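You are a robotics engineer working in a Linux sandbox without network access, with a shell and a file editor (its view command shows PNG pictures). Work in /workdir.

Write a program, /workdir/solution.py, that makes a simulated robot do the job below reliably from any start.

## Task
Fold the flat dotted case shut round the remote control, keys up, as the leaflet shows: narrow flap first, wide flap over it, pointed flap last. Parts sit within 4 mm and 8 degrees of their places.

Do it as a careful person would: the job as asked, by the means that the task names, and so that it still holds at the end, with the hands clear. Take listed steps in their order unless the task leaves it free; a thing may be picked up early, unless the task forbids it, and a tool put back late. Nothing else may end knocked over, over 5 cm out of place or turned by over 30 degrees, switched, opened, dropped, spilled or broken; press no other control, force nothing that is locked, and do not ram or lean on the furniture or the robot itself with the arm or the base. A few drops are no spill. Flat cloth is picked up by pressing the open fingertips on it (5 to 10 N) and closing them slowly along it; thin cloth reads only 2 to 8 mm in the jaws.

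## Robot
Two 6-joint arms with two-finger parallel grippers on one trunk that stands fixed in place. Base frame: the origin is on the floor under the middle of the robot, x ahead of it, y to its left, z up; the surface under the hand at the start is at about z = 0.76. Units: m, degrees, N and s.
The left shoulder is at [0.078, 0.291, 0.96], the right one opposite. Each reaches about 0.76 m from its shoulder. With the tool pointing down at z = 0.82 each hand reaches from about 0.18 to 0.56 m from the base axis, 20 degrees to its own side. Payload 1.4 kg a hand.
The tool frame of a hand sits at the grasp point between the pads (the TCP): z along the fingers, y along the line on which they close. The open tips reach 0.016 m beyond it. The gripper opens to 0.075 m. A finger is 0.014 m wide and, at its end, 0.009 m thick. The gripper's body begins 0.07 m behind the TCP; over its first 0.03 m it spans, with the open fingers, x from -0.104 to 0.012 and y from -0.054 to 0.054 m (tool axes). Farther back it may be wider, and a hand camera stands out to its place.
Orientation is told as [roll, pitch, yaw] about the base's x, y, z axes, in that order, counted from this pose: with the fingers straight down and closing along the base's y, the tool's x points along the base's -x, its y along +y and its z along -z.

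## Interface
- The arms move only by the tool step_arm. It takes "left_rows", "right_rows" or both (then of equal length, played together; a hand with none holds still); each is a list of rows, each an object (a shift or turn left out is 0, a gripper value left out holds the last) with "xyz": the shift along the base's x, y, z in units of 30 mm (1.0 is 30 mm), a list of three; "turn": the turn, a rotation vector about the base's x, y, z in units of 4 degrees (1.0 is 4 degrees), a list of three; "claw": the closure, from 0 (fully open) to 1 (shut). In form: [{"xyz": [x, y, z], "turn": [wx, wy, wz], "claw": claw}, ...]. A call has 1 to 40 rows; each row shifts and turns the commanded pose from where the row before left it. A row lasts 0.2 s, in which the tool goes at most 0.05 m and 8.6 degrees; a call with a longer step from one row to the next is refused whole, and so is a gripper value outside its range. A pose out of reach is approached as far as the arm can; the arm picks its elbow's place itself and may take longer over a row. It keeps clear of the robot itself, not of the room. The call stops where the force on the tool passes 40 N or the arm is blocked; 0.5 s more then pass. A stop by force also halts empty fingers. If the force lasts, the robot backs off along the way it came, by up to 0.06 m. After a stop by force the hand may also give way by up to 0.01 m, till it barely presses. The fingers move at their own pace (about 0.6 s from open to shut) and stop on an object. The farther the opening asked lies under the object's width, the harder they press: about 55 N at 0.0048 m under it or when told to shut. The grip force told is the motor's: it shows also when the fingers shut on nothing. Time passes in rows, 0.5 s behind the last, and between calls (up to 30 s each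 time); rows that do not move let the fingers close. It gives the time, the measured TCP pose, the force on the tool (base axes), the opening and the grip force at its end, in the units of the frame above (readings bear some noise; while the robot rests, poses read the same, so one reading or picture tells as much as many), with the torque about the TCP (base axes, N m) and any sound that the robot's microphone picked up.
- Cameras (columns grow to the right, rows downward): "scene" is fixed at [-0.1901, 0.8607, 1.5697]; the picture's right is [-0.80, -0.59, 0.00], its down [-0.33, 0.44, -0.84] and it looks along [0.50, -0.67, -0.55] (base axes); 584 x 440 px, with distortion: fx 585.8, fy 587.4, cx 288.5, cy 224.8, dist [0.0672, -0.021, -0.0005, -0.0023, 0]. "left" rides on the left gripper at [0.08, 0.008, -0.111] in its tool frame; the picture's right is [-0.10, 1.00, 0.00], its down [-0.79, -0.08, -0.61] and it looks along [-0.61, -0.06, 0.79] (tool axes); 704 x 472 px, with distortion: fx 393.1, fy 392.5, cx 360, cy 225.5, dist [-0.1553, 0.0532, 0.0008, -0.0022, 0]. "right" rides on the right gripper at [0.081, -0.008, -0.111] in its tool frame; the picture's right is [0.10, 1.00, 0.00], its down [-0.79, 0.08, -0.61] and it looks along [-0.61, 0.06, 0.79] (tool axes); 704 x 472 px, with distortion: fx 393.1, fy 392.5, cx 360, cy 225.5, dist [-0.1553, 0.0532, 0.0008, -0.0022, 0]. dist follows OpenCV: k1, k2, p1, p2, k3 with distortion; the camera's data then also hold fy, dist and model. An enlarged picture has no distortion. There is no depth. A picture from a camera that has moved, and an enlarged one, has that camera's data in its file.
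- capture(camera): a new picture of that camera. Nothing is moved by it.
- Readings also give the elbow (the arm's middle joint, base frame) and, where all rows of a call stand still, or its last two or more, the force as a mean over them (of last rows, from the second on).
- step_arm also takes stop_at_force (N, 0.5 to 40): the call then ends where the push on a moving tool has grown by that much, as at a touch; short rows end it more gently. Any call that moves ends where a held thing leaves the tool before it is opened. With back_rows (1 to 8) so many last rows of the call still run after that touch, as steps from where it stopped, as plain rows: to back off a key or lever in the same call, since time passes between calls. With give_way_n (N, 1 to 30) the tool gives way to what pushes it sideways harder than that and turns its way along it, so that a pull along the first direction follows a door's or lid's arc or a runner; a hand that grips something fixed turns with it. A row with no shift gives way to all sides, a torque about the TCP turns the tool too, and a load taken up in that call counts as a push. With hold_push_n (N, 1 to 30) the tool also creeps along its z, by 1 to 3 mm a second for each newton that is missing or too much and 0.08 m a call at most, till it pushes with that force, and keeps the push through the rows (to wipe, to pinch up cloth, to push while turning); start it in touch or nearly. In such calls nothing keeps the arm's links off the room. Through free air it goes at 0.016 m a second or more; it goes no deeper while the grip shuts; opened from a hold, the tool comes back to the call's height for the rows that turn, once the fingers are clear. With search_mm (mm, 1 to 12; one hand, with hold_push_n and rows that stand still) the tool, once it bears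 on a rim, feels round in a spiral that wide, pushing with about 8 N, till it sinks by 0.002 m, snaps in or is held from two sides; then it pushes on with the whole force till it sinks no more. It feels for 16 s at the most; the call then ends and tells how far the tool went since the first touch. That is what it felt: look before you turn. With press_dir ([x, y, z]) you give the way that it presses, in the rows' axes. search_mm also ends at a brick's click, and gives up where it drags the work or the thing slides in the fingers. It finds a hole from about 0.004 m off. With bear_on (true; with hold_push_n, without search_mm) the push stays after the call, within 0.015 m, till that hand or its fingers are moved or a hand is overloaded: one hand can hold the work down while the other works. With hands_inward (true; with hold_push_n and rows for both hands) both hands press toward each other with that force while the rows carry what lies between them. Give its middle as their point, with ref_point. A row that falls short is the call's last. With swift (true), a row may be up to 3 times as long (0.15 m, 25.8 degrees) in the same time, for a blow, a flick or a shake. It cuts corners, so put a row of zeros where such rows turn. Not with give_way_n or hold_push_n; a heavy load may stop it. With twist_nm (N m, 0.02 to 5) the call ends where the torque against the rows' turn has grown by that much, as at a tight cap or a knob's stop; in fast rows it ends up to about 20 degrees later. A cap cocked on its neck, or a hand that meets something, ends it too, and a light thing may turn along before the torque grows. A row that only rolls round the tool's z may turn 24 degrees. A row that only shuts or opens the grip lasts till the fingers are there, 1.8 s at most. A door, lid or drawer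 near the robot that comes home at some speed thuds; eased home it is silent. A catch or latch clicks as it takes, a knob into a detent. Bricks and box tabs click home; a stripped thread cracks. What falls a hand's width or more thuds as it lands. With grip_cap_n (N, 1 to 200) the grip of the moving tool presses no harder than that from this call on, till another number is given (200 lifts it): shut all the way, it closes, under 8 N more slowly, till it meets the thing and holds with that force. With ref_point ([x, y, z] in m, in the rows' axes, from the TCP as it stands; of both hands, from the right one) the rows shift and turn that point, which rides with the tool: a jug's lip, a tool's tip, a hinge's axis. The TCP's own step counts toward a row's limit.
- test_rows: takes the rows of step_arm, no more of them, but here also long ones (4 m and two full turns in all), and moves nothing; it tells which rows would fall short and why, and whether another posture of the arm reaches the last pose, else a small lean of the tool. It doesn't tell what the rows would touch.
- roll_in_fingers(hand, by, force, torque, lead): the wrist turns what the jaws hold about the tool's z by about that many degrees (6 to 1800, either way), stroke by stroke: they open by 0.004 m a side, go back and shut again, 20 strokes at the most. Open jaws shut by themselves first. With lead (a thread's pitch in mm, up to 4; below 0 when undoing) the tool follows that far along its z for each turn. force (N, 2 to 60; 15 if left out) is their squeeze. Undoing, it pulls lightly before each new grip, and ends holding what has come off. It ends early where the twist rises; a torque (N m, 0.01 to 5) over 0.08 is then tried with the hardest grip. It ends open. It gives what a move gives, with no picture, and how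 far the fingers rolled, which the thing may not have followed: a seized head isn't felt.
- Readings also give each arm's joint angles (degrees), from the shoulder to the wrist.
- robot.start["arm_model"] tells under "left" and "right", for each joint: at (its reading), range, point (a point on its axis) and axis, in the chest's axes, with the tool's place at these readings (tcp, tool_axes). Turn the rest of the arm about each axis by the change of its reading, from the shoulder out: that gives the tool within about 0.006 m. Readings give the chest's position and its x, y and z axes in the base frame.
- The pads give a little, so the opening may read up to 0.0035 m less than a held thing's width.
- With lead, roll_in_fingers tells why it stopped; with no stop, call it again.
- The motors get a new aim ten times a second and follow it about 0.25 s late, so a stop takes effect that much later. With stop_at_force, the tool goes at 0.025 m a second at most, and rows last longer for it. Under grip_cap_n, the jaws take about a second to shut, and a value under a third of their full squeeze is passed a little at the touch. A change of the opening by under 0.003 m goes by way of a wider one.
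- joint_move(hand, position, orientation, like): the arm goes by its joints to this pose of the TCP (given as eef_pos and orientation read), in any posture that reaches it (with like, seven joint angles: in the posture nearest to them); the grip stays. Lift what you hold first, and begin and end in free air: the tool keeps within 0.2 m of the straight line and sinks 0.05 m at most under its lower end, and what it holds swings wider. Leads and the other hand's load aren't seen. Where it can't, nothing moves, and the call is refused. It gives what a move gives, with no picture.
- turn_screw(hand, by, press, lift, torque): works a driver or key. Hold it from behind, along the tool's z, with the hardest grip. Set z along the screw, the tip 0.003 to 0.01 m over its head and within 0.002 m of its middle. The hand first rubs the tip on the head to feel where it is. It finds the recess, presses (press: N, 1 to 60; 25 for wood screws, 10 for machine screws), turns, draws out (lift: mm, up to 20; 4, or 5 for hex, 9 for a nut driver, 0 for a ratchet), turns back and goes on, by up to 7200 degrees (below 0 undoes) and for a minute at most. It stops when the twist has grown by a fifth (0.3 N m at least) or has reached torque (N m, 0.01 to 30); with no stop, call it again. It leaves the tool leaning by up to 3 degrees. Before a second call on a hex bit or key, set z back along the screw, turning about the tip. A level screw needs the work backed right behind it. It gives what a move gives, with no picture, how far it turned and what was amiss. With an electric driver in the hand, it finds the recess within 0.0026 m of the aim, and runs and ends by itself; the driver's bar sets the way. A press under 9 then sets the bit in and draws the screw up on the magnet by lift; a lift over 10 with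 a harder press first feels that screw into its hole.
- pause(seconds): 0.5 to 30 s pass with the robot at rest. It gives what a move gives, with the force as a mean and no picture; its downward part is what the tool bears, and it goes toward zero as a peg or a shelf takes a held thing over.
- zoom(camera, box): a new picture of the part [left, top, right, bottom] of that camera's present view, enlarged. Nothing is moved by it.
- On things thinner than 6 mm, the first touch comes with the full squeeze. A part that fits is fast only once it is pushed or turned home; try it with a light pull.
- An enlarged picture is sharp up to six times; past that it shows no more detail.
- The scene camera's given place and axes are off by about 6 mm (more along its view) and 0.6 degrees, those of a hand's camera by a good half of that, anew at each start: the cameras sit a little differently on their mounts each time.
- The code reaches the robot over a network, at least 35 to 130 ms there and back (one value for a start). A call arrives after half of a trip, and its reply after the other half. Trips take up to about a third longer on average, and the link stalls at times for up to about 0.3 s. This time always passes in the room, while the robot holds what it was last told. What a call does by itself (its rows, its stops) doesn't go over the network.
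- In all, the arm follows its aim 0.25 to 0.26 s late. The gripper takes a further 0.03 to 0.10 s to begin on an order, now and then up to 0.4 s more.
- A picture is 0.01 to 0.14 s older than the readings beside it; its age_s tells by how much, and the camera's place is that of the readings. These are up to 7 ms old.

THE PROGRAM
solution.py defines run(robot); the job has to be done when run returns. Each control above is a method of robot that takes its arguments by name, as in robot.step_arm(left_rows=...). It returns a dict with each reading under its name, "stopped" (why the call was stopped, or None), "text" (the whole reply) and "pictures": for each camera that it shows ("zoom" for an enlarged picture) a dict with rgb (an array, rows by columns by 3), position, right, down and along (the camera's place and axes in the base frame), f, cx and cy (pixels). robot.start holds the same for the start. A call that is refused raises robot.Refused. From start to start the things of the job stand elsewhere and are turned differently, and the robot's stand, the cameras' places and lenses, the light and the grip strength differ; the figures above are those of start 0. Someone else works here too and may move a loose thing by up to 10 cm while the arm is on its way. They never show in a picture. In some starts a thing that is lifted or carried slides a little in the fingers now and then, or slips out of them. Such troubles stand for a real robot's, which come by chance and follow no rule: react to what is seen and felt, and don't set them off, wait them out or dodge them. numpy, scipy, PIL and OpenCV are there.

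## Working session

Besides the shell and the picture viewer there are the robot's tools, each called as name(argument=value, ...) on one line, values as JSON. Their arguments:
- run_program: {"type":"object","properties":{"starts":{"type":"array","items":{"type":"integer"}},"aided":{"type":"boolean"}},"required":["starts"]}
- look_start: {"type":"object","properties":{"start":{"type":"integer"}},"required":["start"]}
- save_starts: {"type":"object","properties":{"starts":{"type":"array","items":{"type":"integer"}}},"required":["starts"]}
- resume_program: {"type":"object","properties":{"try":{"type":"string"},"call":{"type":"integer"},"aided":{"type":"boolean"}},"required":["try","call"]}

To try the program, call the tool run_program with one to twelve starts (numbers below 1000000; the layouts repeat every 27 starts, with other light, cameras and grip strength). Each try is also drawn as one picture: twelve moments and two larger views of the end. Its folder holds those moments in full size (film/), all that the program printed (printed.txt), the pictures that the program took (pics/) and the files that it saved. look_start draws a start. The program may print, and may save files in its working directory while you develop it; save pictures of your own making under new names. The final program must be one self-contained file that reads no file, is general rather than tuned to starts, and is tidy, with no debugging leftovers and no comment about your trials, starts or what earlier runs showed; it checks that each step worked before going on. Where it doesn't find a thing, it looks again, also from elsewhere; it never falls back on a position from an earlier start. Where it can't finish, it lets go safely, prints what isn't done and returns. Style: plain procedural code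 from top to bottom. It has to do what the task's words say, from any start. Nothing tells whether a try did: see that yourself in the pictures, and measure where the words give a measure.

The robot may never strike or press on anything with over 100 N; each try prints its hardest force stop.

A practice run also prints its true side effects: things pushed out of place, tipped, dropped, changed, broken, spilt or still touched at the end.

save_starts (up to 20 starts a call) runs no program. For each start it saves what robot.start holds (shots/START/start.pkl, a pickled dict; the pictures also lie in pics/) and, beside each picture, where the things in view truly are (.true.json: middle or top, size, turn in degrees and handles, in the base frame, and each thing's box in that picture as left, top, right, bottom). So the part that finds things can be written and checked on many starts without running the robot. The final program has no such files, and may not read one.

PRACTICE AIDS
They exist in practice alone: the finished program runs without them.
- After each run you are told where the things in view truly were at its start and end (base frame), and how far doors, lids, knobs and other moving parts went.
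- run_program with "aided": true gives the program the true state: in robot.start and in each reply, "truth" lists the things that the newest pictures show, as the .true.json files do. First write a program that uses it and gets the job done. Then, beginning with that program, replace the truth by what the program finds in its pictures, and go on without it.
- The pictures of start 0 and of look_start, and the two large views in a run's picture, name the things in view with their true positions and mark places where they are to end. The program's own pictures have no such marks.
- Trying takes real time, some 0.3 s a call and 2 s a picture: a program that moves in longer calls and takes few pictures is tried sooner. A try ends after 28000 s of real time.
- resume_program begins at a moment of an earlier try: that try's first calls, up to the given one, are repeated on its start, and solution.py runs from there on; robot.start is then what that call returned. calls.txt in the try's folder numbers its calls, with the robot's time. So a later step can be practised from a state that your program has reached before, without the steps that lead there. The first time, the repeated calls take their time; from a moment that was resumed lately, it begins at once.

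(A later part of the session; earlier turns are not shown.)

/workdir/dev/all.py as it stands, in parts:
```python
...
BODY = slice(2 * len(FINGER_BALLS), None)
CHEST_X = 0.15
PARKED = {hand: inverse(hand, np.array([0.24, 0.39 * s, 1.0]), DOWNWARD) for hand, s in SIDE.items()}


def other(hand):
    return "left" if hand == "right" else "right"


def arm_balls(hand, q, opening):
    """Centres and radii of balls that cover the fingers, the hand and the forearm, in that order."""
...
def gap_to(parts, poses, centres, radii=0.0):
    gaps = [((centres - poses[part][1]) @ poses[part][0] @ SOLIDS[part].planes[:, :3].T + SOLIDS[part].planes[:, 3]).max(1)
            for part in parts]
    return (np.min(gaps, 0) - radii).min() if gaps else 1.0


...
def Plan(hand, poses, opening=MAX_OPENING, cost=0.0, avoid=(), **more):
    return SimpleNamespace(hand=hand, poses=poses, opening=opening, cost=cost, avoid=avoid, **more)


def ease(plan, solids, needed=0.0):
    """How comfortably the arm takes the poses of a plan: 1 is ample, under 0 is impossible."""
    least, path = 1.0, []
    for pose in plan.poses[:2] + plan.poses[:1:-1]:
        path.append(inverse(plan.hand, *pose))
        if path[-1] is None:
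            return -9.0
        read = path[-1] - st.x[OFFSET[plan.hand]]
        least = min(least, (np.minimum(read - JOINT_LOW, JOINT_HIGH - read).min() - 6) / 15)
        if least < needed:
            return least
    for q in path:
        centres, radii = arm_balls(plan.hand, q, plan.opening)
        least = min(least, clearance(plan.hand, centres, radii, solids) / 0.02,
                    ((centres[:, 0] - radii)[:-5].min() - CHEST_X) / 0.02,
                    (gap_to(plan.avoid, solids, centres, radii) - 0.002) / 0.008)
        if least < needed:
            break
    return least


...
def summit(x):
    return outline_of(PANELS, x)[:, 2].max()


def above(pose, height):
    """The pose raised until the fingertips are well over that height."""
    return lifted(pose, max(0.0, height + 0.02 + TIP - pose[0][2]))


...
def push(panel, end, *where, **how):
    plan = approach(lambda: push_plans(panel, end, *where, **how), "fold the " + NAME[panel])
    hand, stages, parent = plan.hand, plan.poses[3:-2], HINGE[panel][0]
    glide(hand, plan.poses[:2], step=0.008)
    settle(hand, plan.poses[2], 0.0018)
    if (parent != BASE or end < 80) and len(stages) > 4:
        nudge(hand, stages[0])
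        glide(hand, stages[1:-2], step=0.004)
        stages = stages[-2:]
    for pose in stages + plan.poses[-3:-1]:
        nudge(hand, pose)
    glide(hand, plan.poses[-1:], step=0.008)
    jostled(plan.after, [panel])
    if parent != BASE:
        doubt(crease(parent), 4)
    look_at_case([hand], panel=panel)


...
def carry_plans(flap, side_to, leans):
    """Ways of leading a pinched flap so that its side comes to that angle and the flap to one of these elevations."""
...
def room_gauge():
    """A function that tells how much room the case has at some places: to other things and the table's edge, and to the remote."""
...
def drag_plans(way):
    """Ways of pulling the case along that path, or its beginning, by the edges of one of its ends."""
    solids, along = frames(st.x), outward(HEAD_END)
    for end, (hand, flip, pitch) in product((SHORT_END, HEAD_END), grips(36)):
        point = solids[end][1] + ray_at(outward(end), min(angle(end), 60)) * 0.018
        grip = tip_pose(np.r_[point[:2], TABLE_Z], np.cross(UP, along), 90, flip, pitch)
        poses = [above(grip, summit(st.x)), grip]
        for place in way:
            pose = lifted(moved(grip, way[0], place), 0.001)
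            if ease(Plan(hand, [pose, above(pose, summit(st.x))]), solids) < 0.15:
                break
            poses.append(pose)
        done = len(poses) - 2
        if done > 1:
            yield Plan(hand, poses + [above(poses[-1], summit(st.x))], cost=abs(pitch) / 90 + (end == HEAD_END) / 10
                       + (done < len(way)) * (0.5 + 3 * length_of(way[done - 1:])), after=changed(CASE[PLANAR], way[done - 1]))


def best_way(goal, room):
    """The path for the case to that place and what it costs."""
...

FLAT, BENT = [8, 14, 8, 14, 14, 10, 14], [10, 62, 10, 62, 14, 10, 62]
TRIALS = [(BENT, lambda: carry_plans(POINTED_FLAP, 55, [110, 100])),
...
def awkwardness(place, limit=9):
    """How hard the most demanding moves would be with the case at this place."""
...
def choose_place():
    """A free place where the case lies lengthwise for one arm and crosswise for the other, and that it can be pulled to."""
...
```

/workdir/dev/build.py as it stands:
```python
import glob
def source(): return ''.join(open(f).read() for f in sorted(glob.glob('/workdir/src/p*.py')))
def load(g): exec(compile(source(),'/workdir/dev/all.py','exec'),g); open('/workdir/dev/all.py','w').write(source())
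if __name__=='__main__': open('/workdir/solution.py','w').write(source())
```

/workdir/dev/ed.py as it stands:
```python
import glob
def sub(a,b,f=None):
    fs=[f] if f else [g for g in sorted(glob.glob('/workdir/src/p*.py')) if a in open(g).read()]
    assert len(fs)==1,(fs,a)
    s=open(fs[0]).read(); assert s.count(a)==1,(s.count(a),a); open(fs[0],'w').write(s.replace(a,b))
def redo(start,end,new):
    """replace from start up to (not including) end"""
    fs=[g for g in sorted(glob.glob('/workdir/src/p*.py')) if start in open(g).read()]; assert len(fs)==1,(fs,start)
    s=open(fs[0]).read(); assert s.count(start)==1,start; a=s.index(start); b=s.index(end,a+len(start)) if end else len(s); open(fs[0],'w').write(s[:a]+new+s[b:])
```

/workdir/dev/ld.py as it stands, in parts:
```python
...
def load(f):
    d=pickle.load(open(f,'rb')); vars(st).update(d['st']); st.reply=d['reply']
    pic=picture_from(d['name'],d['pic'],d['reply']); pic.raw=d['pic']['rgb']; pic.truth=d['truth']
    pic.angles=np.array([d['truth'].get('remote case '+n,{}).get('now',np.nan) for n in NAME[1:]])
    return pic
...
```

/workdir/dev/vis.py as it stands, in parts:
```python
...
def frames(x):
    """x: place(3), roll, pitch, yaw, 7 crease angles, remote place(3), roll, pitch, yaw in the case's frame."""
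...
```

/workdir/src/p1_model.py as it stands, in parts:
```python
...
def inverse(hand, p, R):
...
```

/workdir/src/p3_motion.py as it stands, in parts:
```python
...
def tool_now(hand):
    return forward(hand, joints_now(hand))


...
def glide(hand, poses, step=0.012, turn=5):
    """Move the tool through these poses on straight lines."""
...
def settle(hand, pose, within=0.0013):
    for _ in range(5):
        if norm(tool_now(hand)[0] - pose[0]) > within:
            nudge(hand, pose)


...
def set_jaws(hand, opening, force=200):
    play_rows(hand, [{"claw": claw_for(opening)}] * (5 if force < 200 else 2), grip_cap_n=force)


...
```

```bash
cd /workdir; cat dev/ld.py | head -40; dev/C 038_start2 'choose_place' 'push wide flap' | grep -E "^#.*(>|case)|plan" | cut -c1-130 | head -40
```

```text
import sys,pickle,glob; sys.path.insert(0,'/workdir/dev')
import build,data; from mont import mont
build.load(globals())
np.set_printoptions(precision=1,suppress=True,linewidth=200)
def load(f):
    d=pickle.load(open(f,'rb')); vars(st).update(d['st']); st.reply=d['reply']
    pic=picture_from(d['name'],d['pic'],d['reply']); pic.raw=d['pic']['rgb']; pic.truth=d['truth']
    pic.angles=np.array([d['truth'].get('remote case '+n,{}).get('now',np.nan) for n in NAME[1:]])
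    return pic
def classes(pic): return (np.dstack([pic.blue,(1-pic.blue-pic.red).clip(0,1)*pic.light,pic.red])*255*(0.3+0.7*pic.clear[...,None])).astype(np.uint8)
def load_state(f): vars(st).update(pickle.load(open(f,'rb')))
def overlay(pic,r,im=None):
    im=pic.raw[...,::-1].copy() if im is None else im
    if hasattr(r,'edges'):
        uv=project(pic,camera_pose(pic,r.x),placed(frames(r.x),r.edges.owner,r.edges.local))
        for p,h in zip(uv,r.hits): cv2.circle(im,tuple(int(v) for v in p.round()),1 if h else 2,(0,255,0) if h else (0,255,255),-1)
    return im
import json,table
class FakeRobot:
    def __init__(s,n): s.start=pickle.load(open(f'/workdir/shots/{n}/start.pkl','rb'))
def shot(n,name='scene'):
    r=FakeRobot(n); start_up(r); pic=picture_from(name,r.start['pictures'][name],r.start); pic.raw=r.start['pictures'][name]['rgb']; pic.truth=table.truth(n); return pic
def wire(pic,x,parts,im,col=(0,255,0),s=1):
    poses=frames(x)
    for part in parts:
        P=SOLIDS[part].points; uv=project(pic,camera_pose(pic,x),placed(poses,np.full(len(P),part),P))
        for p in uv: cv2.circle(im,tuple(int(v) for v in (p*s).round()),1,col,-1)
    return im
#23 t142 > choose_place
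#23 t199 > drag [  0.4016   0.1187 230.7928]
#26 case l True 0.88 n88 mis 0.02 f1 E 13 14 13 14 14 13 14 c 523,159,247 r 358.3,98.9,-0.0,173.1
   plan pull the case: left ease 1.00 cost 0.10 q [25. 58. 65. 57. 90. 92.]
#39 case l True 0.93 n197 mis 0.01 f2 E 10 13 6 14 14 13 14 c 411,122,232 r 222.9,253.0,0.1,-172.2
#39 t277 > look_at_remote
#42 case r True 0.70 n23 mis 0.06 f6 E 10 13 6 14 14 10 14 c 409,122,232 r 221.9,253.3,0.2,-172.2
#42 t295 > carry_remote
#44 case r True 0.64 n51 mis 0.06 f5 E 11 13 6 14 14 10 14 c 410,122,232 r 221.9,252.8,0.2,-172.2
   plan pick up the remote: right ease 1.00 cost 1.94 q [  9.  36. 105.  23.  72. -48.]
#54 t356 > look_at_remote
#57 case l True 0.95 n169 mis 0.02 f1 E 10 13 1 15 14 11 14 c 409,122,232 r 0.4,-0.9,3.0,-179.8
#57 t369 > carry_remote
#59 case l True 0.91 n114 mis 0.00 f1 E 11 13 1 16 14 10 14 c 409,122,232 r 1.0,-0.3,3.1,-179.9
   plan pick up the remote: left ease 1.00 cost 0.23 q [21. 40. 97. 43. 90. 73.]
#71 t435 > look_at_remote
#73 case l True 0.95 n182 mis 0.01 f2 E 5 13 3 16 14 11 14 c 409,123,232 r 0.5,0.3,3.0,-0.2
#73 t450 > carry_remote
#75 case l True 0.87 n111 mis 0.01 f2 E 5 13 2 16 14 12 14 c 408,122,232 r -4.0,0.1,2.7,0.3
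   plan pick up the remote: left ease 1.00 cost 0.00 q [ 33.  38. 102.  41.  90. -95.]
#87 t495 > look_at_remote
#89 case l True 0.97 n184 mis 0.01 f2 E 2 13 1 16 14 12 14 c 408,122,232 r 0.3,0.2,2.9,-0.2
#89 t503 > push narrow flap 74 0.012
#91 case l True 0.88 n144 mis 0.01 f1 E 1 13 1 15 14 11 14 c 408,122,232 r -0.8,0.4,3.1,0.4
   plan fold the narrow flap: left ease 0.93 cost 0.00 q [ 31.  12. 143.  14.  89. -97.]
#103 case l True 0.87 n190 mis 0.02 f3 E 0 70 0 14 15 10 13 c 412,120,232 r -0.8,0.9,3.1,0.2
#103 t536 > carry narrow flap 55
#106 case r True 0.98 n119 mis 0.01 f1 E 1 70 -0 14 14 10 13 c 412,120,231 r -1.0,0.7,3.1,0.2
   plan lead the narrow flap: right ease 1.00 cost 0.41 q [ 64.  60.  50.  49. 113.   5.]
#113 case r True 0.91 n156 mis 0.05 f3 E 44 64 2 14 14 9 13 c 413,121,232 r -1.3,0.2,3.1,0.2
#113 t582 > push wide flap 72 0.012
```

```bash
cd /workdir; cat > dev/why.py <<'EOF'
from ld import *
def parts(plan):
    solids=frames(st.x); out=dict(reach=9,joint=9,table=9,other=9,leaf=9,work=9,chest=9,avoid=9); jj=None
    for pose in plan.poses:
        q=inverse(plan.hand,*pose)
        if q is None: out['reach']=-9; continue
        read=q-st.x[OFFSET[plan.hand]]; m=np.minimum(read-JOINT_LOW,JOINT_HIGH-read)
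        if (m.min()-6)/15<out['joint']: out['joint']=(m.min()-6)/15; jj=m.argmin()
        c,r=arm_balls(plan.hand,q,plan.opening); x,y,z=c.T; idle,ir=PARKED_BALLS[other(plan.hand)]
        for k,v in dict(table=((z-r)[BODY].min()-TABLE_Z)/.02,other=((norm(c[BODY,None]-idle,axis=2)-r[BODY,None]-ir).min()-.02)/.02,leaf=(gap_to([LEAFLET_BODY],solids,c,r)-.005)/.02,work=min(y.min()-WORK_RIGHT+.02,(WORK_CORNER-x+y).min()+.02)/.02,chest=((c[:,0]-r)[:-5].min()-CHEST_X)/.02,avoid=(gap_to(plan.avoid,solids,c,r)-.002)/.008).items(): out[k]=min(out[k],v)
    return out,jj
def why(plans,n=8):
    res=[(min(o.values()),p.hand,round(p.cost,2),{k:round(float(v),2) for k,v in o.items() if v<1},j) for p in plans for o,j in [parts(p)]]
    for r in sorted(res,key=lambda r:-r[0])[:n]: print(r)
EOF
cd dev; python3 - <<'EOF'
from why import *
pic=load('/workdir/runs/038_start2/p129.pkl')
print(st.x[CASE],st.x[CREASES],st.x[LEAFLET])
why(carry_plans(WIDE_FLAP,80,[88,96]))
st.x[CASE[PLANAR]]=[0.4016,0.1187,230.79]
why(carry_plans(WIDE_FLAP,80,[88,96]))
st.x[CREASES]=BENT
why(carry_plans(WIDE_FLAP,80,[88,96]))
EOF
```

```text
[  0.4   0.1   0.8  -0.1  -0.  231.6] [44.3 62.9  1.8 63.7 14.2  8.9 13.6] [  0.6   0.1   0.8   0.   -0.  141.5]
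(np.float64(-4.37894494170765), 'right', 0.4, {'joint': -4.38}, np.int64(5))
(np.float64(-4.3998614038168755), 'right', 0.65, {'joint': -4.4}, np.int64(5))
(np.float64(-4.548956686666497), 'right', 0.2, {'joint': -4.55}, np.int64(5))
(np.float64(-4.548956686666497), 'right', 0.45, {'joint': -4.55}, np.int64(5))
(-9, 'left', 0.4, {'reach': -9.0, 'joint': -1.17}, np.int64(3))
(-9, 'left', 0.2, {'reach': -9.0, 'joint': -1.2}, np.int64(3))
(-9, 'left', 0.0, {'reach': -9.0, 'joint': -0.58}, np.int64(3))
(-9, 'left', 0.2, {'reach': -9.0, 'joint': -0.29}, np.int64(3))
(np.float64(0.39244290540734994), 'right', 0.65, {'joint': 0.39}, np.int64(2))
(np.float64(0.38852669126227446), 'right', 0.4, {'joint': 0.39}, np.int64(2))
(np.float64(-4.453905391538188), 'right', 0.4, {'joint': -4.45}, np.int64(5))
(np.float64(-4.480610827479181), 'right', 0.65, {'joint': -4.48}, np.int64(5))
(np.float64(-4.640282005916348), 'right', 0.2, {'joint': -4.64}, np.int64(5))
(np.float64(-4.640282005916348), 'right', 0.45, {'joint': -4.64}, np.int64(5))
(-9, 'left', 0.4, {'reach': -9.0, 'joint': -0.95}, np.int64(3))
(-9, 'left', 0.2, {'reach': -9.0, 'joint': -0.9}, np.int64(3))
(np.float64(0.9669075075501297), 'right', 0.65, {'joint': 0.97}, np.int64(2))
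(np.float64(0.9639894314613386), 'right', 0.4, {'joint': 0.96}, np.int64(2))
(np.float64(-4.453905391538188), 'right', 0.4, {'joint': -4.45}, np.int64(5))
(np.float64(-4.480610827479181), 'right', 0.65, {'joint': -4.48}, np.int64(5))
(np.float64(-4.645289655224398), 'right', 0.2, {'joint': -4.65}, np.int64(5))
(np.float64(-4.645289655224398), 'right', 0.45, {'joint': -4.65}, np.int64(5))
(-9, 'left', 0.4, {'reach': -9.0, 'joint': -0.95}, np.int64(3))
(-9, 'left', 0.2, {'reach': -9.0, 'joint': -0.45}, np.int64(3))
```

```bash
cd /workdir; cat > dev/jumps.py <<'EOF'
import glob,re,sys,numpy as np
for d in sorted(glob.glob('/workdir/runs/0*')):
    try: L=open(d+'/log.txt').read().split('\n')
    except: continue
    last=None; step=''; out=[]
    for l in L:
        m=re.match(r'#(\d+) (?:t\d+ )?> (\w+)',l)
        if m: step=m.group(2)
        m=re.search(r'#(\d+) .*\bT(?: -?[\dna]+){7} c (-?\d+),(-?\d+),\d+,(-?\d+),t\S+ r (-?\d+),(-?\d+),(-?\d+),(-?\d+)',l)
        if not m: continue
        n,cx,cy,cw,rx,ry,rz,rw=map(int,m.groups()); a=np.radians(cw)
        c=np.array([cx,cy]); r=c+np.array([[np.cos(a),-np.sin(a)],[np.sin(a),np.cos(a)]])@[rx,ry]
        w=re.search(r' w (\S+)',l); w=float(w.group(1)) if w else None
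        if last:
            dc=np.linalg.norm(c-last[0]); dr=np.linalg.norm(r-last[1])
            if dc>20 and step!='drag': out.append(f'#{n} {step} case {dc:.0f} rem {dr:.0f} dw {cw-last[2]}')
            elif dr>20 and step not in('drag','rake') and not(step=='carry_remote' and (w is not None and (w<50))) : out.append(f'#{n} {step} remote {dr:.0f} z{rz}')
        last=c,r,cw
    if out: print(d[14:],'; '.join(out)[:300])
EOF
python3 dev/jumps.py
```

```text
016_start23 #44 put_remote remote 228 z73
027_start0 #46 look_at_remote remote 76 z0
030_start10 #48 carry_remote remote 96 z1
030_start17 #44 look_at_remote remote 61 z0
033_start11 #44 carry_remote remote 60 z0; #50 carry_remote remote 21 z0
033_start18 #53 look_at_remote remote 258 z43
036_start11 #262 push case 30 rem 24 dw 0
036_start14 #230 push case 24 rem 24 dw 1
037_start26 #116 look_at_remote case 167 rem 231 dw -15; #117 look_at_remote remote 20 z29
038_start1 #47 carry_remote remote 58 z0
038_start26 #31 look_at_remote remote 32 z1
```

```bash
cd /workdir; cat > /tmp/e.py <<'EOF'
import sys; sys.path.insert(0,'/workdir/dev')
from ed import *
sub("        least = min(least, (np.minimum(read - JOINT_LOW, JOINT_HIGH - read).min() - 6) / 15)",
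    "        least = min(least, *(read - JOINT_LOW - 6) / AMPLE_TURN, *(JOINT_HIGH - read - 6) / 15)")
sub("CHEST_X = 0.15\n","CHEST_X = 0.15\nAMPLE_TURN = np.array([15, 15, 25, 15, 15, 15])\n")
sub("[10, 62, 10, 62, 14, 10, 62]","[2, 63, 2, 63, 14, 5, 63]")
sub('''        poses = [above(grip, summit(st.x)), grip]
        for place in way:
''','''        poses = [above(grip, summit(st.x)), grip]
        if ease(Plan(hand, poses, avoid=[NARROW_SIDE, NARROW_FLAP, WIDE_SIDE, WIDE_FLAP]), solids) < 0.15:
            continue
        for place in way:
''')
sub('''    glide(hand, plan.poses[:2], step=0.008)
    settle(hand, plan.poses[1])
    set_jaws(hand, 0, 25)
''','''    glide(hand, plan.poses[:2], step=0.008)
    if tool_now(hand)[0][2] > plan.poses[1][0][2] + 0.008:
        glide(hand, plan.poses[:1])
        return
    settle(hand, plan.poses[1])
    set_jaws(hand, 0, 25)
''')
EOF
python3 /tmp/e.py; cd dev; python3 - <<'EOF'
from why import *
import time
pic=load('/workdir/runs/038_start2/p132.pkl')
goal=np.array([0.3412,-0.0991,-54.8336])
t=time.time()
for p in drag_plans(best_way(goal,room_gauge())[1]): print(p.hand,round(p.cost,2),len(p.poses),p.poses[1][0]*1000,p.poses[1][1][:,0])
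print(time.time()-t)
for s,n in ((24,26),(1,26)):
    fs=sorted(glob.glob(f'/workdir/runs/038_start{s}/p0*.pkl')); f=[f for f in fs if int(f[-7:-4])<=n][-1]
    pic=load(f); t=time.time(); goal=choose_place(); print(s,goal*[1000,1000,1],time.time()-t,awkwardness(goal))
    print([(p.hand,round(p.cost,2)) for p in drag_plans(best_way(goal,room_gauge())[1])])
EOF
cd ..; grep -h "> drag" runs/038_start24/log.txt runs/038_start1/log.txt; grep -h "miss" runs/038_*/log.txt | python3 -c "
import sys,re,numpy as np
a=np.array([[float(v) for v in re.findall(r'-?[\d.]+(?:e-?\d+)?',l.split('[')[1])] for l in sys.stdin if '~miss' in l]); n=np.linalg.norm(a,axis=1); print(len(a),np.percentile(n,[50,90,99,100]),np.percentile(a[:,2],[1,10,50,90,99]))"
```

```text
left 1.04 8 [478.3 209.8 776. ] [-0.6 -0.8  0. ]
left 1.08 9 [480.4 212.5 777.2] [-0.6 -0.8  0.2]
left 1.23 7 [342.3  38.6 776. ] [0.6 0.8 0. ]
left 1.45 6 [340.2  36.  777.2] [0.6 0.8 0.2]
left 1.67 5 [338.2  33.4 777.7] [0.6 0.7 0.4]
right 1.18 12 [335.   29.4 775.8] [-0.5 -0.6 -0.6]
right 0.96 13 [336.7  31.6 776.6] [-0.6 -0.7 -0.4]
0.2821938991546631
24 [364.1 -59.3  51.9] 5.082395076751709 0.36641197737424136
[('left', np.float64(0.4)), ('left', np.float64(0.27)), ('right', np.float64(0.4)), ('right', np.float64(0.27)), ('right', np.float64(0.13)), ('right', np.float64(0.0)), ('left', np.float64(0.5)), ('left', np.float64(0.37)), ('left', np.float64(0.1))]
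1 [435.1 109.8 216.6] 48.42456603050232 1.25
[('left', np.float64(0.4)), ('left', np.float64(0.23)), ('left', np.float64(0.1)), ('left', np.float64(0.23)), ('left', np.float64(0.37)), ('left', np.float64(0.5)), ('left', np.float64(0.5)), ('left', np.float64(0.37)), ('left', np.float64(0.23)), ('left', np.float64(0.1)), ('right', np.float64(0.5)), ('right', np.float64(0.37))]
#25 t163 > drag [ 0.3641 -0.0593 51.8896]
#25 t147 > drag [  0.4351   0.1098 216.6013]
357 [  1.90396966   3.97384874  11.87379022 175.9208791 ] [-5.526468 -2.68974  -0.5293    1.00648   4.068436]
```

run_program(starts=[111,112,113,114,115,116], aided=true)

```text
start 111: the program ran to its end; ended at 818 s after 337 calls; force stops 0; side effects: none; picture: runs/039_start111/film.png
truly, at the start (base frame, m): red dotted remote case middle [0.526, 0.073, 0.762], turned -146.0 degrees; remote control middle [0.419, -0.248, 0.769], turned 49.0 degrees; remote case pointed flap middle [0.405, -0.008, 0.78], turned to 14.0 degrees (shut 90.0, open 0.0); remote case head end middle [0.436, 0.013, 0.765], turned to 13.5 degrees (shut 90.0, open 0.0); remote case wide flap middle [0.57, 0.008, 0.78], turned to 13.9 degrees (shut 90.0, open 0.0); pressing board middle [0.06, -0.4, 0.768], turned -135.0 degrees; remote case wide side middle [0.549, 0.039, 0.765], turned to 12.7 degrees (shut 90.0, open 0.0); red dotted remote cover middle [0.326, -0.536, 0.831]; remote case narrow side middle [0.505, 0.105, 0.764], turned to 13.1 degrees (shut 90.0, open 0.0); remote case narrow flap middle [0.488, 0.131, 0.777], turned to 13.9 degrees (shut 90.0, open 0.0)
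truly, at the end (base frame, m): red dotted remote case middle [0.415, 0.062, 0.762], turned -137.0 degrees; remote case pointed flap middle [0.366, 0.015, 0.793], turned to 89.4 degrees (shut 90.0, open 0.0); remote case wide side middle [0.434, 0.042, 0.775], turned to 90.9 degrees (shut 90.0, open 0.0); remote case wide flap middle [0.415, 0.062, 0.789], turned to 89.5 degrees (shut 90.0, open 0.0); remote case head end middle [0.348, -0.002, 0.777], turned to 91.2 degrees (shut 90.0, open 0.0); remote case narrow flap middle [0.412, 0.066, 0.784], turned to 94.7 degrees (shut 90.0, open 0.0); remote case narrow side middle [0.397, 0.081, 0.773], turned to 89.1 degrees (shut 90.0, open 0.0); remote case short end middle [0.483, 0.125, 0.776], turned to 90.4 degrees (shut 90.0, open 0.0); leaflet middle [0.701, -0.041, 0.893], turned -132.0 degrees; finished green remote cover middle [0.68, -0.376, 0.765]
truly, parts that move: remote case pointed flap turns from 90 (shut) to 0 (open) degrees: 14 at the start, 12.6 to 89.4 on the way, 89.4 at the end; remote case head end turns from 90 (shut) to 0 (open) degrees: 13.5 at the start, 1.5 to 91.2 on the way, 91.2 at the end; remote case wide flap turns from 90 (shut) to 0 (open) degrees: 13.9 at the start, 12.4 to 90 on the way, 89.5 at the end; remote case wide side turns from 90 (shut) to 0 (open) degrees: 12.7 at the start, -0.1 to 91.2 on the way, 90.9 at the end; remote case narrow side turns from 90 (shut) to 0 (open) degrees: 13.1 at the start, 0 to 95.2 on the way, 89.1 at the end; remote case narrow flap turns from 90 (shut) to 0 (open) degrees: 13.9 at the start, 13.4 to 94.8 on the way, 94.7 at the end; sewing machine turns from 0 (shut) to 48 (open) degrees: -0 at the start, -0 to -0 on the way, -0 at the end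; remote case short end turns from 90 (shut) to 0 (open) degrees: 14 at the start, 13.6 to 90.9 on the way, 90.4 at the end
The case is shut.

start 112: the program ran to its end; ended at 745 s after 310 calls; force stops 0; side effects: none; picture: runs/039_start112/film.png
truly, at the start (base frame, m): red dotted remote case middle [0.312, 0.081, 0.762], turned -116.0 degrees; remote control middle [0.551, -0.135, 0.769], turned 65.0 degrees; remote case narrow flap middle [0.249, 0.112, 0.778], turned to 14.0 degrees (shut 90.0, open 0.0); remote case narrow side middle [0.277, 0.098, 0.765], turned to 13.8 degrees (shut 90.0, open 0.0); remote case short end middle [0.358, 0.177, 0.765], turned to 14.0 degrees (shut 90.0, open 0.0); remote case wide side middle [0.348, 0.064, 0.765], turned to 13.7 degrees (shut 90.0, open 0.0); remote case wide flap middle [0.382, 0.047, 0.781], turned to 14.0 degrees (shut 90.0, open 0.0); yellow striped lining middle [0.381, -0.48, 0.78]; pressing board middle [0.376, -0.476, 0.768], turned -90.0 degrees; remote case head end middle [0.264, -0.016, 0.765], turned to 13.9 degrees (shut 90.0, open 0.0); remote case pointed flap middle [0.248, -0.049, 0.781], turned to 14.0 degrees (shut 90.0, open 0.0); leaflet middle [0.627, 0.232, 0.893], turned -92.0 degrees; needle bar middle [0.647, -0.44, 0.955], slid to 0.0 (shut -0.001, open 0.028); foot pressure screw middle [0.664, -0.439, 1.018], turned to 120.0 degrees (shut 0.0, open 240.0); presser foot middle [0.662, -0.44, 0.896], slid to 0.0022 (shut 0.0, open 0.011); red dotted remote cover middle [0.659, -0.399, 0.831]
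truly, at the end (base frame, m): remote case pointed flap middle [0.416, 0.025, 0.793], turned to 90.3 degrees (shut 90.0, open 0.0); remote case narrow side middle [0.346, 0.047, 0.773], turned to 89.6 degrees (shut 90.0, open 0.0); remote case wide flap middle [0.362, 0.067, 0.789], turned to 89.0 degrees (shut 90.0, open 0.0); remote case narrow flap middle [0.36, 0.064, 0.784], turned to 92.6 degrees (shut 90.0, open 0.0); remote case head end middle [0.436, 0.01, 0.777], turned to 90.3 degrees (shut 90.0, open 0.0); remote case wide side middle [0.38, 0.089, 0.775], turned to 91.4 degrees (shut 90.0, open 0.0); remote case short end middle [0.291, 0.126, 0.776], turned to 90.6 degrees (shut 90.0, open 0.0); leaflet middle [0.627, 0.232, 0.893], turned -92.0 degrees
truly, parts that move: remote case narrow flap turns from 90 (shut) to 0 (open) degrees: 14 at the start, 13.7 to 92.6 on the way, 92.6 at the end; remote case narrow side turns from 90 (shut) to 0 (open) degrees: 13.8 at the start, -0.1 to 89.6 on the way, 89.6 at the end; remote case short end turns from 90 (shut) to 0 (open) degrees: 14 at the start, 13.6 to 91.2 on the way, 90.6 at the end; remote case wide side turns from 90 (shut) to 0 (open) degrees: 13.7 at the start, -0.2 to 92.4 on the way, 91.4 at the end; remote case wide flap turns from 90 (shut) to 0 (open) degrees: 14 at the start, 5.6 to 89 on the way, 89 at the end; remote case head end turns from 90 (shut) to 0 (open) degrees: 13.9 at the start, 5.7 to 91.2 on the way, 90.3 at the end; remote case pointed flap turns from 90 (shut) to 0 (open) degrees: 14 at the start, 12.8 to 90.3 on the way, 90.3 at the end; needle bar slides from -1 (shut) to 28 (open) mm: 0 at the start, 0 to 0 on the way, 0 at the end
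The case is shut.

start 113: the program ran to its end; ended at 896 s after 346 calls; force stops 0; side effects: none; picture: runs/039_start113/film.png
truly, at the start (base frame, m): red dotted remote case middle [0.431, 0.104, 0.762], turned -68.0 degrees; remote control middle [0.583, -0.108, 0.769], turned -17.0 degrees; remote case narrow flap middle [0.367, 0.078, 0.778], turned to 14.0 degrees (shut 90.0, open 0.0); remote case narrow side middle [0.395, 0.09, 0.765], turned to 13.8 degrees (shut 90.0, open 0.0); remote case short end middle [0.391, 0.203, 0.765], turned to 14.0 degrees (shut 90.0, open 0.0); remote case wide side middle [0.468, 0.12, 0.765], turned to 13.7 degrees (shut 90.0, open 0.0); remote case wide flap middle [0.503, 0.134, 0.781], turned to 14.0 degrees (shut 90.0, open 0.0); remote case pointed flap middle [0.486, -0.03, 0.781], turned to 14.0 degrees (shut 90.0, open 0.0); remote case head end middle [0.472, 0.004, 0.765], turned to 13.9 degrees (shut 90.0, open 0.0); yellow striped lining middle [0.483, -0.409, 0.78]; pressing board middle [0.479, -0.406, 0.768], turned -90.0 degrees; leaflet middle [0.719, 0.234, 0.893], turned -89.0 degrees
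truly, at the end (base frame, m): remote case pointed flap middle [0.406, -0.021, 0.793], turned to 89.7 degrees (shut 90.0, open 0.0); remote case head end middle [0.387, -0.036, 0.777], turned to 90.8 degrees (shut 90.0, open 0.0); remote case wide side middle [0.476, 0.001, 0.775], turned to 90.1 degrees (shut 90.0, open 0.0); remote case wide flap middle [0.459, 0.022, 0.789], turned to 90.3 degrees (shut 90.0, open 0.0); remote case narrow flap middle [0.455, 0.026, 0.784], turned to 94.9 degrees (shut 90.0, open 0.0); remote case narrow side middle [0.442, 0.043, 0.773], turned to 88.9 degrees (shut 90.0, open 0.0); remote case short end middle [0.531, 0.08, 0.776], turned to 90.6 degrees (shut 90.0, open 0.0); pressing board middle [0.479, -0.406, 0.768], turned -90.0 degrees; yellow striped lining middle [0.483, -0.409, 0.78]; leaflet middle [0.719, 0.234, 0.893], turned -89.0 degrees
truly, parts that move: remote case narrow flap turns from 90 (shut) to 0 (open) degrees: 14 at the start, 13.5 to 98.4 on the way, 94.9 at the end; remote case narrow side turns from 90 (shut) to 0 (open) degrees: 13.8 at the start, 2 to 88.9 on the way, 88.9 at the end; remote case short end turns from 90 (shut) to 0 (open) degrees: 14 at the start, 12.7 to 91.2 on the way, 90.6 at the end; remote case wide side turns from 90 (shut) to 0 (open) degrees: 13.7 at the start, -3 to 90.1 on the way, 90.1 at the end; remote case wide flap turns from 90 (shut) to 0 (open) degrees: 14 at the start, 8.3 to 91.5 on the way, 90.3 at the end; remote case pointed flap turns from 90 (shut) to 0 (open) degrees: 14 at the start, 12 to 89.7 on the way, 89.7 at the end; remote case head end turns from 90 (shut) to 0 (open) degrees: 13.9 at the start, -0 to 91.2 on the way, 90.8 at the end; thread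 tension nut turns from 0 (shut) to 240 (open) degrees: 120 at the start, 120 to 120 on the way, 120 at the end
Setback: no hand can reach to lead the wide flap
The case is shut.

start 114: the program ran to its end; ended at 954 s after 398 calls; force stops 0; side effects: none; picture: runs/039_start114/film.png
truly, at the start (base frame, m): red dotted remote case middle [0.451, -0.03, 0.762], turned 40.0 degrees; remote control middle [0.453, -0.256, 0.769], turned -179.0 degrees; needle bar middle [0.323, -0.592, 0.955], slid to 0.0 (shut -0.001, open 0.028); presser foot middle [0.334, -0.602, 0.896], slid to 0.0022 (shut 0.0, open 0.011); thread tension nut middle [0.376, -0.601, 0.912], turned to 120.0 degrees (shut 0.0, open 240.0); remote case wide flap middle [0.4, 0.03, 0.78], turned to 13.9 degrees (shut 90.0, open 0.0); sewing machine middle [0.223, -0.714, 0.913], turned to -0.0 degrees (shut 0.0, open 48.0); red dotted remote cover middle [0.361, -0.572, 0.831]; remote case wide side middle [0.425, 0.001, 0.765], turned to 12.7 degrees (shut 90.0, open 0.0); yellow striped lining middle [0.096, -0.441, 0.78]; remote case short end middle [0.369, -0.099, 0.765], turned to 14.0 degrees (shut 90.0, open 0.0); pressing board middle [0.095, -0.435, 0.768], turned -135.0 degrees; bed latch middle [0.088, -0.695, 0.83], turned to 0.0 degrees (shut 0.0, open 90.0); remote case narrow side middle [0.476, -0.059, 0.764], turned to 13.1 degrees (shut 90.0, open 0.0); sewing machine base middle [0.233, -0.693, 0.792], turned -135.0 degrees; remote case narrow flap middle [0.496, -0.082, 0.777], turned to 13.9 degrees (shut 90.0, open 0.0)
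truly, at the end (base frame, m): remote case pointed flap middle [0.453, 0.029, 0.793], turned to 90.0 degrees (shut 90.0, open 0.0); remote case wide flap middle [0.401, -0.014, 0.789], turned to 90.4 degrees (shut 90.0, open 0.0); remote case narrow flap middle [0.403, -0.018, 0.784], turned to 93.8 degrees (shut 90.0, open 0.0); remote case head end middle [0.472, 0.044, 0.777], turned to 90.5 degrees (shut 90.0, open 0.0); remote case narrow side middle [0.417, -0.035, 0.773], turned to 89.8 degrees (shut 90.0, open 0.0); remote case wide side middle [0.383, 0.007, 0.775], turned to 90.1 degrees (shut 90.0, open 0.0); remote case short end middle [0.328, -0.072, 0.776], turned to 90.6 degrees (shut 90.0, open 0.0); leaflet middle [0.696, -0.066, 0.893], turned -133.0 degrees
truly, parts that move: needle bar slides from -1 (shut) to 28 (open) mm: 0 at the start, 0 to 0 on the way, 0 at the end; presser foot slides from 0 (shut) to 11 (open) mm: 2.2 at the start, 2.2 to 2.2 on the way, 2.2 at the end; thread tension nut turns from 0 (shut) to 240 (open) degrees: 120 at the start, 120 to 120 on the way, 120 at the end; remote case wide flap turns from 90 (shut) to 0 (open) degrees: 13.9 at the start, 8.4 to 90.9 on the way, 90.4 at the end; sewing machine turns from 0 (shut) to 48 (open) degrees: -0 at the start, -0 to -0 on the way, -0 at the end; remote case wide side turns from 90 (shut) to 0 (open) degrees: 12.7 at the start, 0 to 90.3 on the way, 90.1 at the end; remote case short end turns from 90 (shut) to 0 (open) degrees: 14 at the start, 3.4 to 91.2 on the way, 90.6 at the end; bed latch turns from 0 (shut) to 90 (open) degrees: 0 at the start, 0 to 0 on the way, 0 at the end
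The case is shut.

start 115: the program ran to its end; ended at 789 s after 341 calls; force stops 0; side effects: none; picture: runs/039_start115/film.png
truly, at the start (base frame, m): red dotted remote case middle [0.512, 0.051, 0.762], turned -133.0 degrees; remote control middle [0.504, -0.255, 0.769], turned -35.0 degrees; stitch length lever middle [0.161, -0.615, 0.908], slid to 0.027 (shut 0.0, open 0.041); sewing machine middle [0.259, -0.608, 0.913], turned to -0.0 degrees (shut 0.0, open 48.0); bed latch middle [0.124, -0.588, 0.83], turned to 0.0 degrees (shut 0.0, open 90.0); needle bar middle [0.359, -0.486, 0.955], slid to 0.0 (shut -0.001, open 0.028); foot pressure screw middle [0.371, -0.497, 1.018], turned to 120.0 degrees (shut 0.0, open 240.0); presser foot middle [0.369, -0.496, 0.896], slid to 0.0022 (shut 0.0, open 0.011); sewing machine base middle [0.268, -0.587, 0.792], turned -135.0 degrees; thread tension nut middle [0.411, -0.495, 0.912], turned to 120.0 degrees (shut 0.0, open 240.0); accessory box lid middle [0.12, -0.726, 0.827], turned to -0.0 degrees (shut 0.0, open 125.0); red dotted remote cover middle [0.396, -0.465, 0.831]; yellow striped lining middle [0.138, -0.327, 0.78]; pressing board middle [0.138, -0.321, 0.768], turned -136.0 degrees; remote case narrow flap middle [0.461, 0.098, 0.777], turned to 13.9 degrees (shut 90.0, open 0.0)
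truly, at the end (base frame, m): remote case pointed flap middle [0.413, -0.012, 0.793], turned to 89.4 degrees (shut 90.0, open 0.0); remote case head end middle [0.393, -0.028, 0.777], turned to 91.1 degrees (shut 90.0, open 0.0); remote case wide side middle [0.482, 0.011, 0.775], turned to 90.5 degrees (shut 90.0, open 0.0); remote case wide flap middle [0.464, 0.032, 0.789], turned to 90.0 degrees (shut 90.0, open 0.0); remote case narrow flap middle [0.461, 0.035, 0.784], turned to 94.1 degrees (shut 90.0, open 0.0); remote case narrow side middle [0.447, 0.052, 0.773], turned to 89.7 degrees (shut 90.0, open 0.0); remote case short end middle [0.535, 0.091, 0.776], turned to 90.4 degrees (shut 90.0, open 0.0); leaflet middle [0.807, 0.016, 0.893], turned -133.0 degrees; finished green remote cover middle [0.751, -0.305, 0.765]; red dotted remote cover middle [0.396, -0.465, 0.831]; pressing board middle [0.138, -0.321, 0.768], turned -136.0 degrees; yellow striped lining middle [0.138, -0.327, 0.78]; needle bar middle [0.359, -0.486, 0.955], slid to 0.0 (shut -0.001, open 0.028)
truly, parts that move: stitch length lever slides from 0 (shut) to 41 (open) mm: 27 at the start, 27 to 27 on the way, 27 at the end; sewing machine turns from 0 (shut) to 48 (open) degrees: -0 at the start, -0 to -0 on the way, -0 at the end; bed latch turns from 0 (shut) to 90 (open) degrees: 0 at the start, 0 to 0 on the way, 0 at the end; needle bar slides from -1 (shut) to 28 (open) mm: 0 at the start, 0 to 0 on the way, 0 at the end; foot pressure screw turns from 0 (shut) to 240 (open) degrees: 120 at the start, 120 to 120 on the way, 120 at the end; presser foot slides from 0 (shut) to 11 (open) mm: 2.2 at the start, 2.2 to 2.2 on the way, 2.2 at the end; thread tension nut turns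 from 0 (shut) to 240 (open) degrees: 120 at the start, 120 to 120 on the way, 120 at the end; accessory box lid turns from 0 (shut) to 125 (open) degrees: -0 at the start, -0 to -0 on the way, -0 at the end
The case is shut.

start 116: the program ran to its end; ended at 865 s after 344 calls; force stops 0; side effects: none; picture: runs/039_start116/film.png
truly, at the start (base frame, m): red dotted remote case middle [0.533, 0.126, 0.762], turned -171.0 degrees; remote control middle [0.547, -0.155, 0.769], turned 61.0 degrees; remote case pointed flap middle [0.389, 0.104, 0.78], turned to 14.0 degrees (shut 90.0, open 0.0); remote case head end middle [0.426, 0.11, 0.765], turned to 13.5 degrees (shut 90.0, open 0.0); yellow striped lining middle [0.202, -0.264, 0.78]; pressing board middle [0.202, -0.258, 0.768], turned -135.0 degrees; remote case narrow flap middle [0.522, 0.195, 0.777], turned to 13.9 degrees (shut 90.0, open 0.0); needle bar middle [0.429, -0.415, 0.955], slid to 0.0 (shut -0.001, open 0.028); remote case narrow side middle [0.527, 0.164, 0.764], turned to 13.1 degrees (shut 90.0, open 0.0); remote case wide side middle [0.539, 0.086, 0.765], turned to 12.7 degrees (shut 90.0, open 0.0); remote case wide flap middle [0.544, 0.049, 0.78], turned to 13.9 degrees (shut 90.0, open 0.0); presser foot middle [0.44, -0.425, 0.896], slid to 0.0022 (shut 0.0, open 0.011); red dotted remote cover middle [0.467, -0.395, 0.831]; thread tension nut middle [0.482, -0.424, 0.912], turned to 120.0 degrees (shut 0.0, open 240.0); presser foot lever middle [0.469, -0.459, 0.924], turned to -0.0 degrees (shut 0.0, open 70.0); remote case short end middle [0.638, 0.142, 0.765], turned to 14.0 degrees (shut 90.0, open 0.0)
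truly, at the end (base frame, m): remote case wide side middle [0.381, 0.035, 0.775], turned to 91.1 degrees (shut 90.0, open 0.0); remote case wide flap middle [0.404, 0.02, 0.789], turned to 89.4 degrees (shut 90.0, open 0.0); remote case pointed flap middle [0.441, 0.077, 0.793], turned to 89.3 degrees (shut 90.0, open 0.0); remote case head end middle [0.455, 0.097, 0.777], turned to 91.2 degrees (shut 90.0, open 0.0); remote case short end middle [0.351, -0.056, 0.776], turned to 90.6 degrees (shut 90.0, open 0.0); pressing board middle [0.202, -0.258, 0.768], turned -135.0 degrees; yellow striped lining middle [0.202, -0.264, 0.78]
truly, parts that move: remote case pointed flap turns from 90 (shut) to 0 (open) degrees: 14 at the start, 12.4 to 89.4 on the way, 89.3 at the end; remote case head end turns from 90 (shut) to 0 (open) degrees: 13.5 at the start, 6.5 to 91.2 on the way, 91.2 at the end; remote case narrow flap turns from 90 (shut) to 0 (open) degrees: 13.9 at the start, 13.4 to 97.1 on the way, 94.9 at the end; needle bar slides from -1 (shut) to 28 (open) mm: 0 at the start, 0 to 0 on the way, 0 at the end; remote case narrow side turns from 90 (shut) to 0 (open) degrees: 13.1 at the start, -0.1 to 88.9 on the way, 88.9 at the end; remote case wide side turns from 90 (shut) to 0 (open) degrees: 12.7 at the start, 0 to 93.4 on the way, 91.1 at the end; remote case wide flap turns from 90 (shut) to 0 (open) degrees: 13.9 at the start, 11.6 to 89.4 on the way, 89.4 at the end; presser foot slides from 0 (shut) to 11 (open) mm: 2.2 at the start, 2.2 to 2.2 on the way, 2.2 at the end
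The case is shut.
```

```bash
cd /workdir; dev/S 039 | cut -c1-600
```

```text
039_start111 #317 1147s choos drag CR:-1,-0,4,0 CR:-1,-0,4,0 pNF:0/71 cNF:44/64 pWF:-0/60 cWF:61/27 cWF:69/18 pWS:85/18 pNS:92/65 pNF:91/92 pNF:88/94 pWF:87/90 sq:89/95/91/89 pSE:67 pSE:91 pPF:2/74 cPF:62/48 pHE:91/48 pPF:91/89
   END T 89 95 91 90 90 91 89 c 415,62,762,-137,t0 r -1,-0,4,0,t0 | E 88 93 88 90 90 91 89 c 419,59,222 r -1.6,-0.0,3.1,0.5
039_start112 #289 1013s choos drag CR:-4,0,4,0 CR:-1,1,4,0 pNF:0/70 cNF:58/48 pWF:0/70 cWF:83/6 pNS:84/48 pNS:87/48 pNF:88/92 pWF:92/88 sq:89/92/92/88 pSE:66 pSE:91 pPF:7/65 cPF:62/47 pHE:91/47 pPF:90/90 sq:90/93/91/89
   END T 90 93 91 89 91 90 90 c 363,68,762,-39,t0 r -1,1,4,0,t0 | E 89 92 89 89 89 91 90 c 365,69,322 r -1.0,0.7,3.2,-0.3
039_start113 #322 1244s ?r choos drag CR:-8,3,4,1 ?r CR:-1,0,4,-1 pNF:2/72 cNF:53/47 pWF:-0/58 [PRINT Setback: no hand can reach to lead the wide flap] cWF:-0/58 choos drag drag cWF:66/24 pWS:87/24 pNS:84/47 pNF:86/98 pWF:89/92 sq:89/95/90/90 pSE:50 pSE:91 pPF:0/76 cPF:59/50 pHE:91/50 pPF:91/90
   END T 89 95 90 90 91 91 90 c 459,22,762,-141,t0 r -2,2,4,0,t0 | E 89 96 87 91 91 90 89 c 450,19,218 r -2.5,2.5,3.0,-0.3
039_start114 #376 1278s ?r ?r choos drag drag drag ?c ?c ?c CR:-4,-0,4,0 CR:-1,-1,4,0 pNF:0/52 pNF:0/74 cNF:48/62 pWF:0/70 cWF:70/18 pWS:85/19 pNS:85/62 pNS:87/63 pNF:87/91 pWF:90/91 sq:89/93/90/90 pSE:32 pSE:91 pPF:3/72 cPF:55/54 pHE:91/54 pPF:90/90
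   END T 90 94 90 90 91 90 90 c 400,-14,762,39,t0 r 0,0,4,0,t0 | E 90 92 87 92 90 91 90 c 390,-15,38 r -0.7,-0.6,3.1,-0.1
039_start115 #320 1030s ?r choos drag CR:1,0,4,0 pNF:11/63 cNF:50/56 pWF:5/67 cWF:64/24 pWS:86/32 pNS:98/56 cWF:83/20 pNF:99/80 pNF:97/87 pNF:84/98 pWF:91/90 sq:90/94/90/90 pSE:77 pSE:91 pPF:7/68 cPF:62/47 pHE:91/47 pPF:91/89
   END T 90 94 90 90 90 91 89 c 464,31,762,-140,t0 r 2,1,4,0,t0 | E 89 94 88 91 91 92 89 c 457,34,221 r 1.7,0.8,3.1,-0.3
039_start116 #324 1137s ?r ?r choos drag CR:-5,-1,4,0 CR:-2,-0,4,0 pNF:0/71 cNF:49/60 pWF:0/71 cWF:73/15 pWS:87/15 pNS:64/60 pNS:83/61 pNS:86/61 pNF:87/97 pWF:92/89 sq:89/95/91/89 pSE:64 pSE:91 pPF:7/68 cPF:52/57 pHE:91/57 pPF:91/89
   END T 89 95 91 89 91 91 89 c 403,21,762,56,t0 r -2,-0,4,0,t0 | E 88 95 89 90 90 89 89 c 394,9,55 r -1.0,-0.7,3.0,-0.0
```

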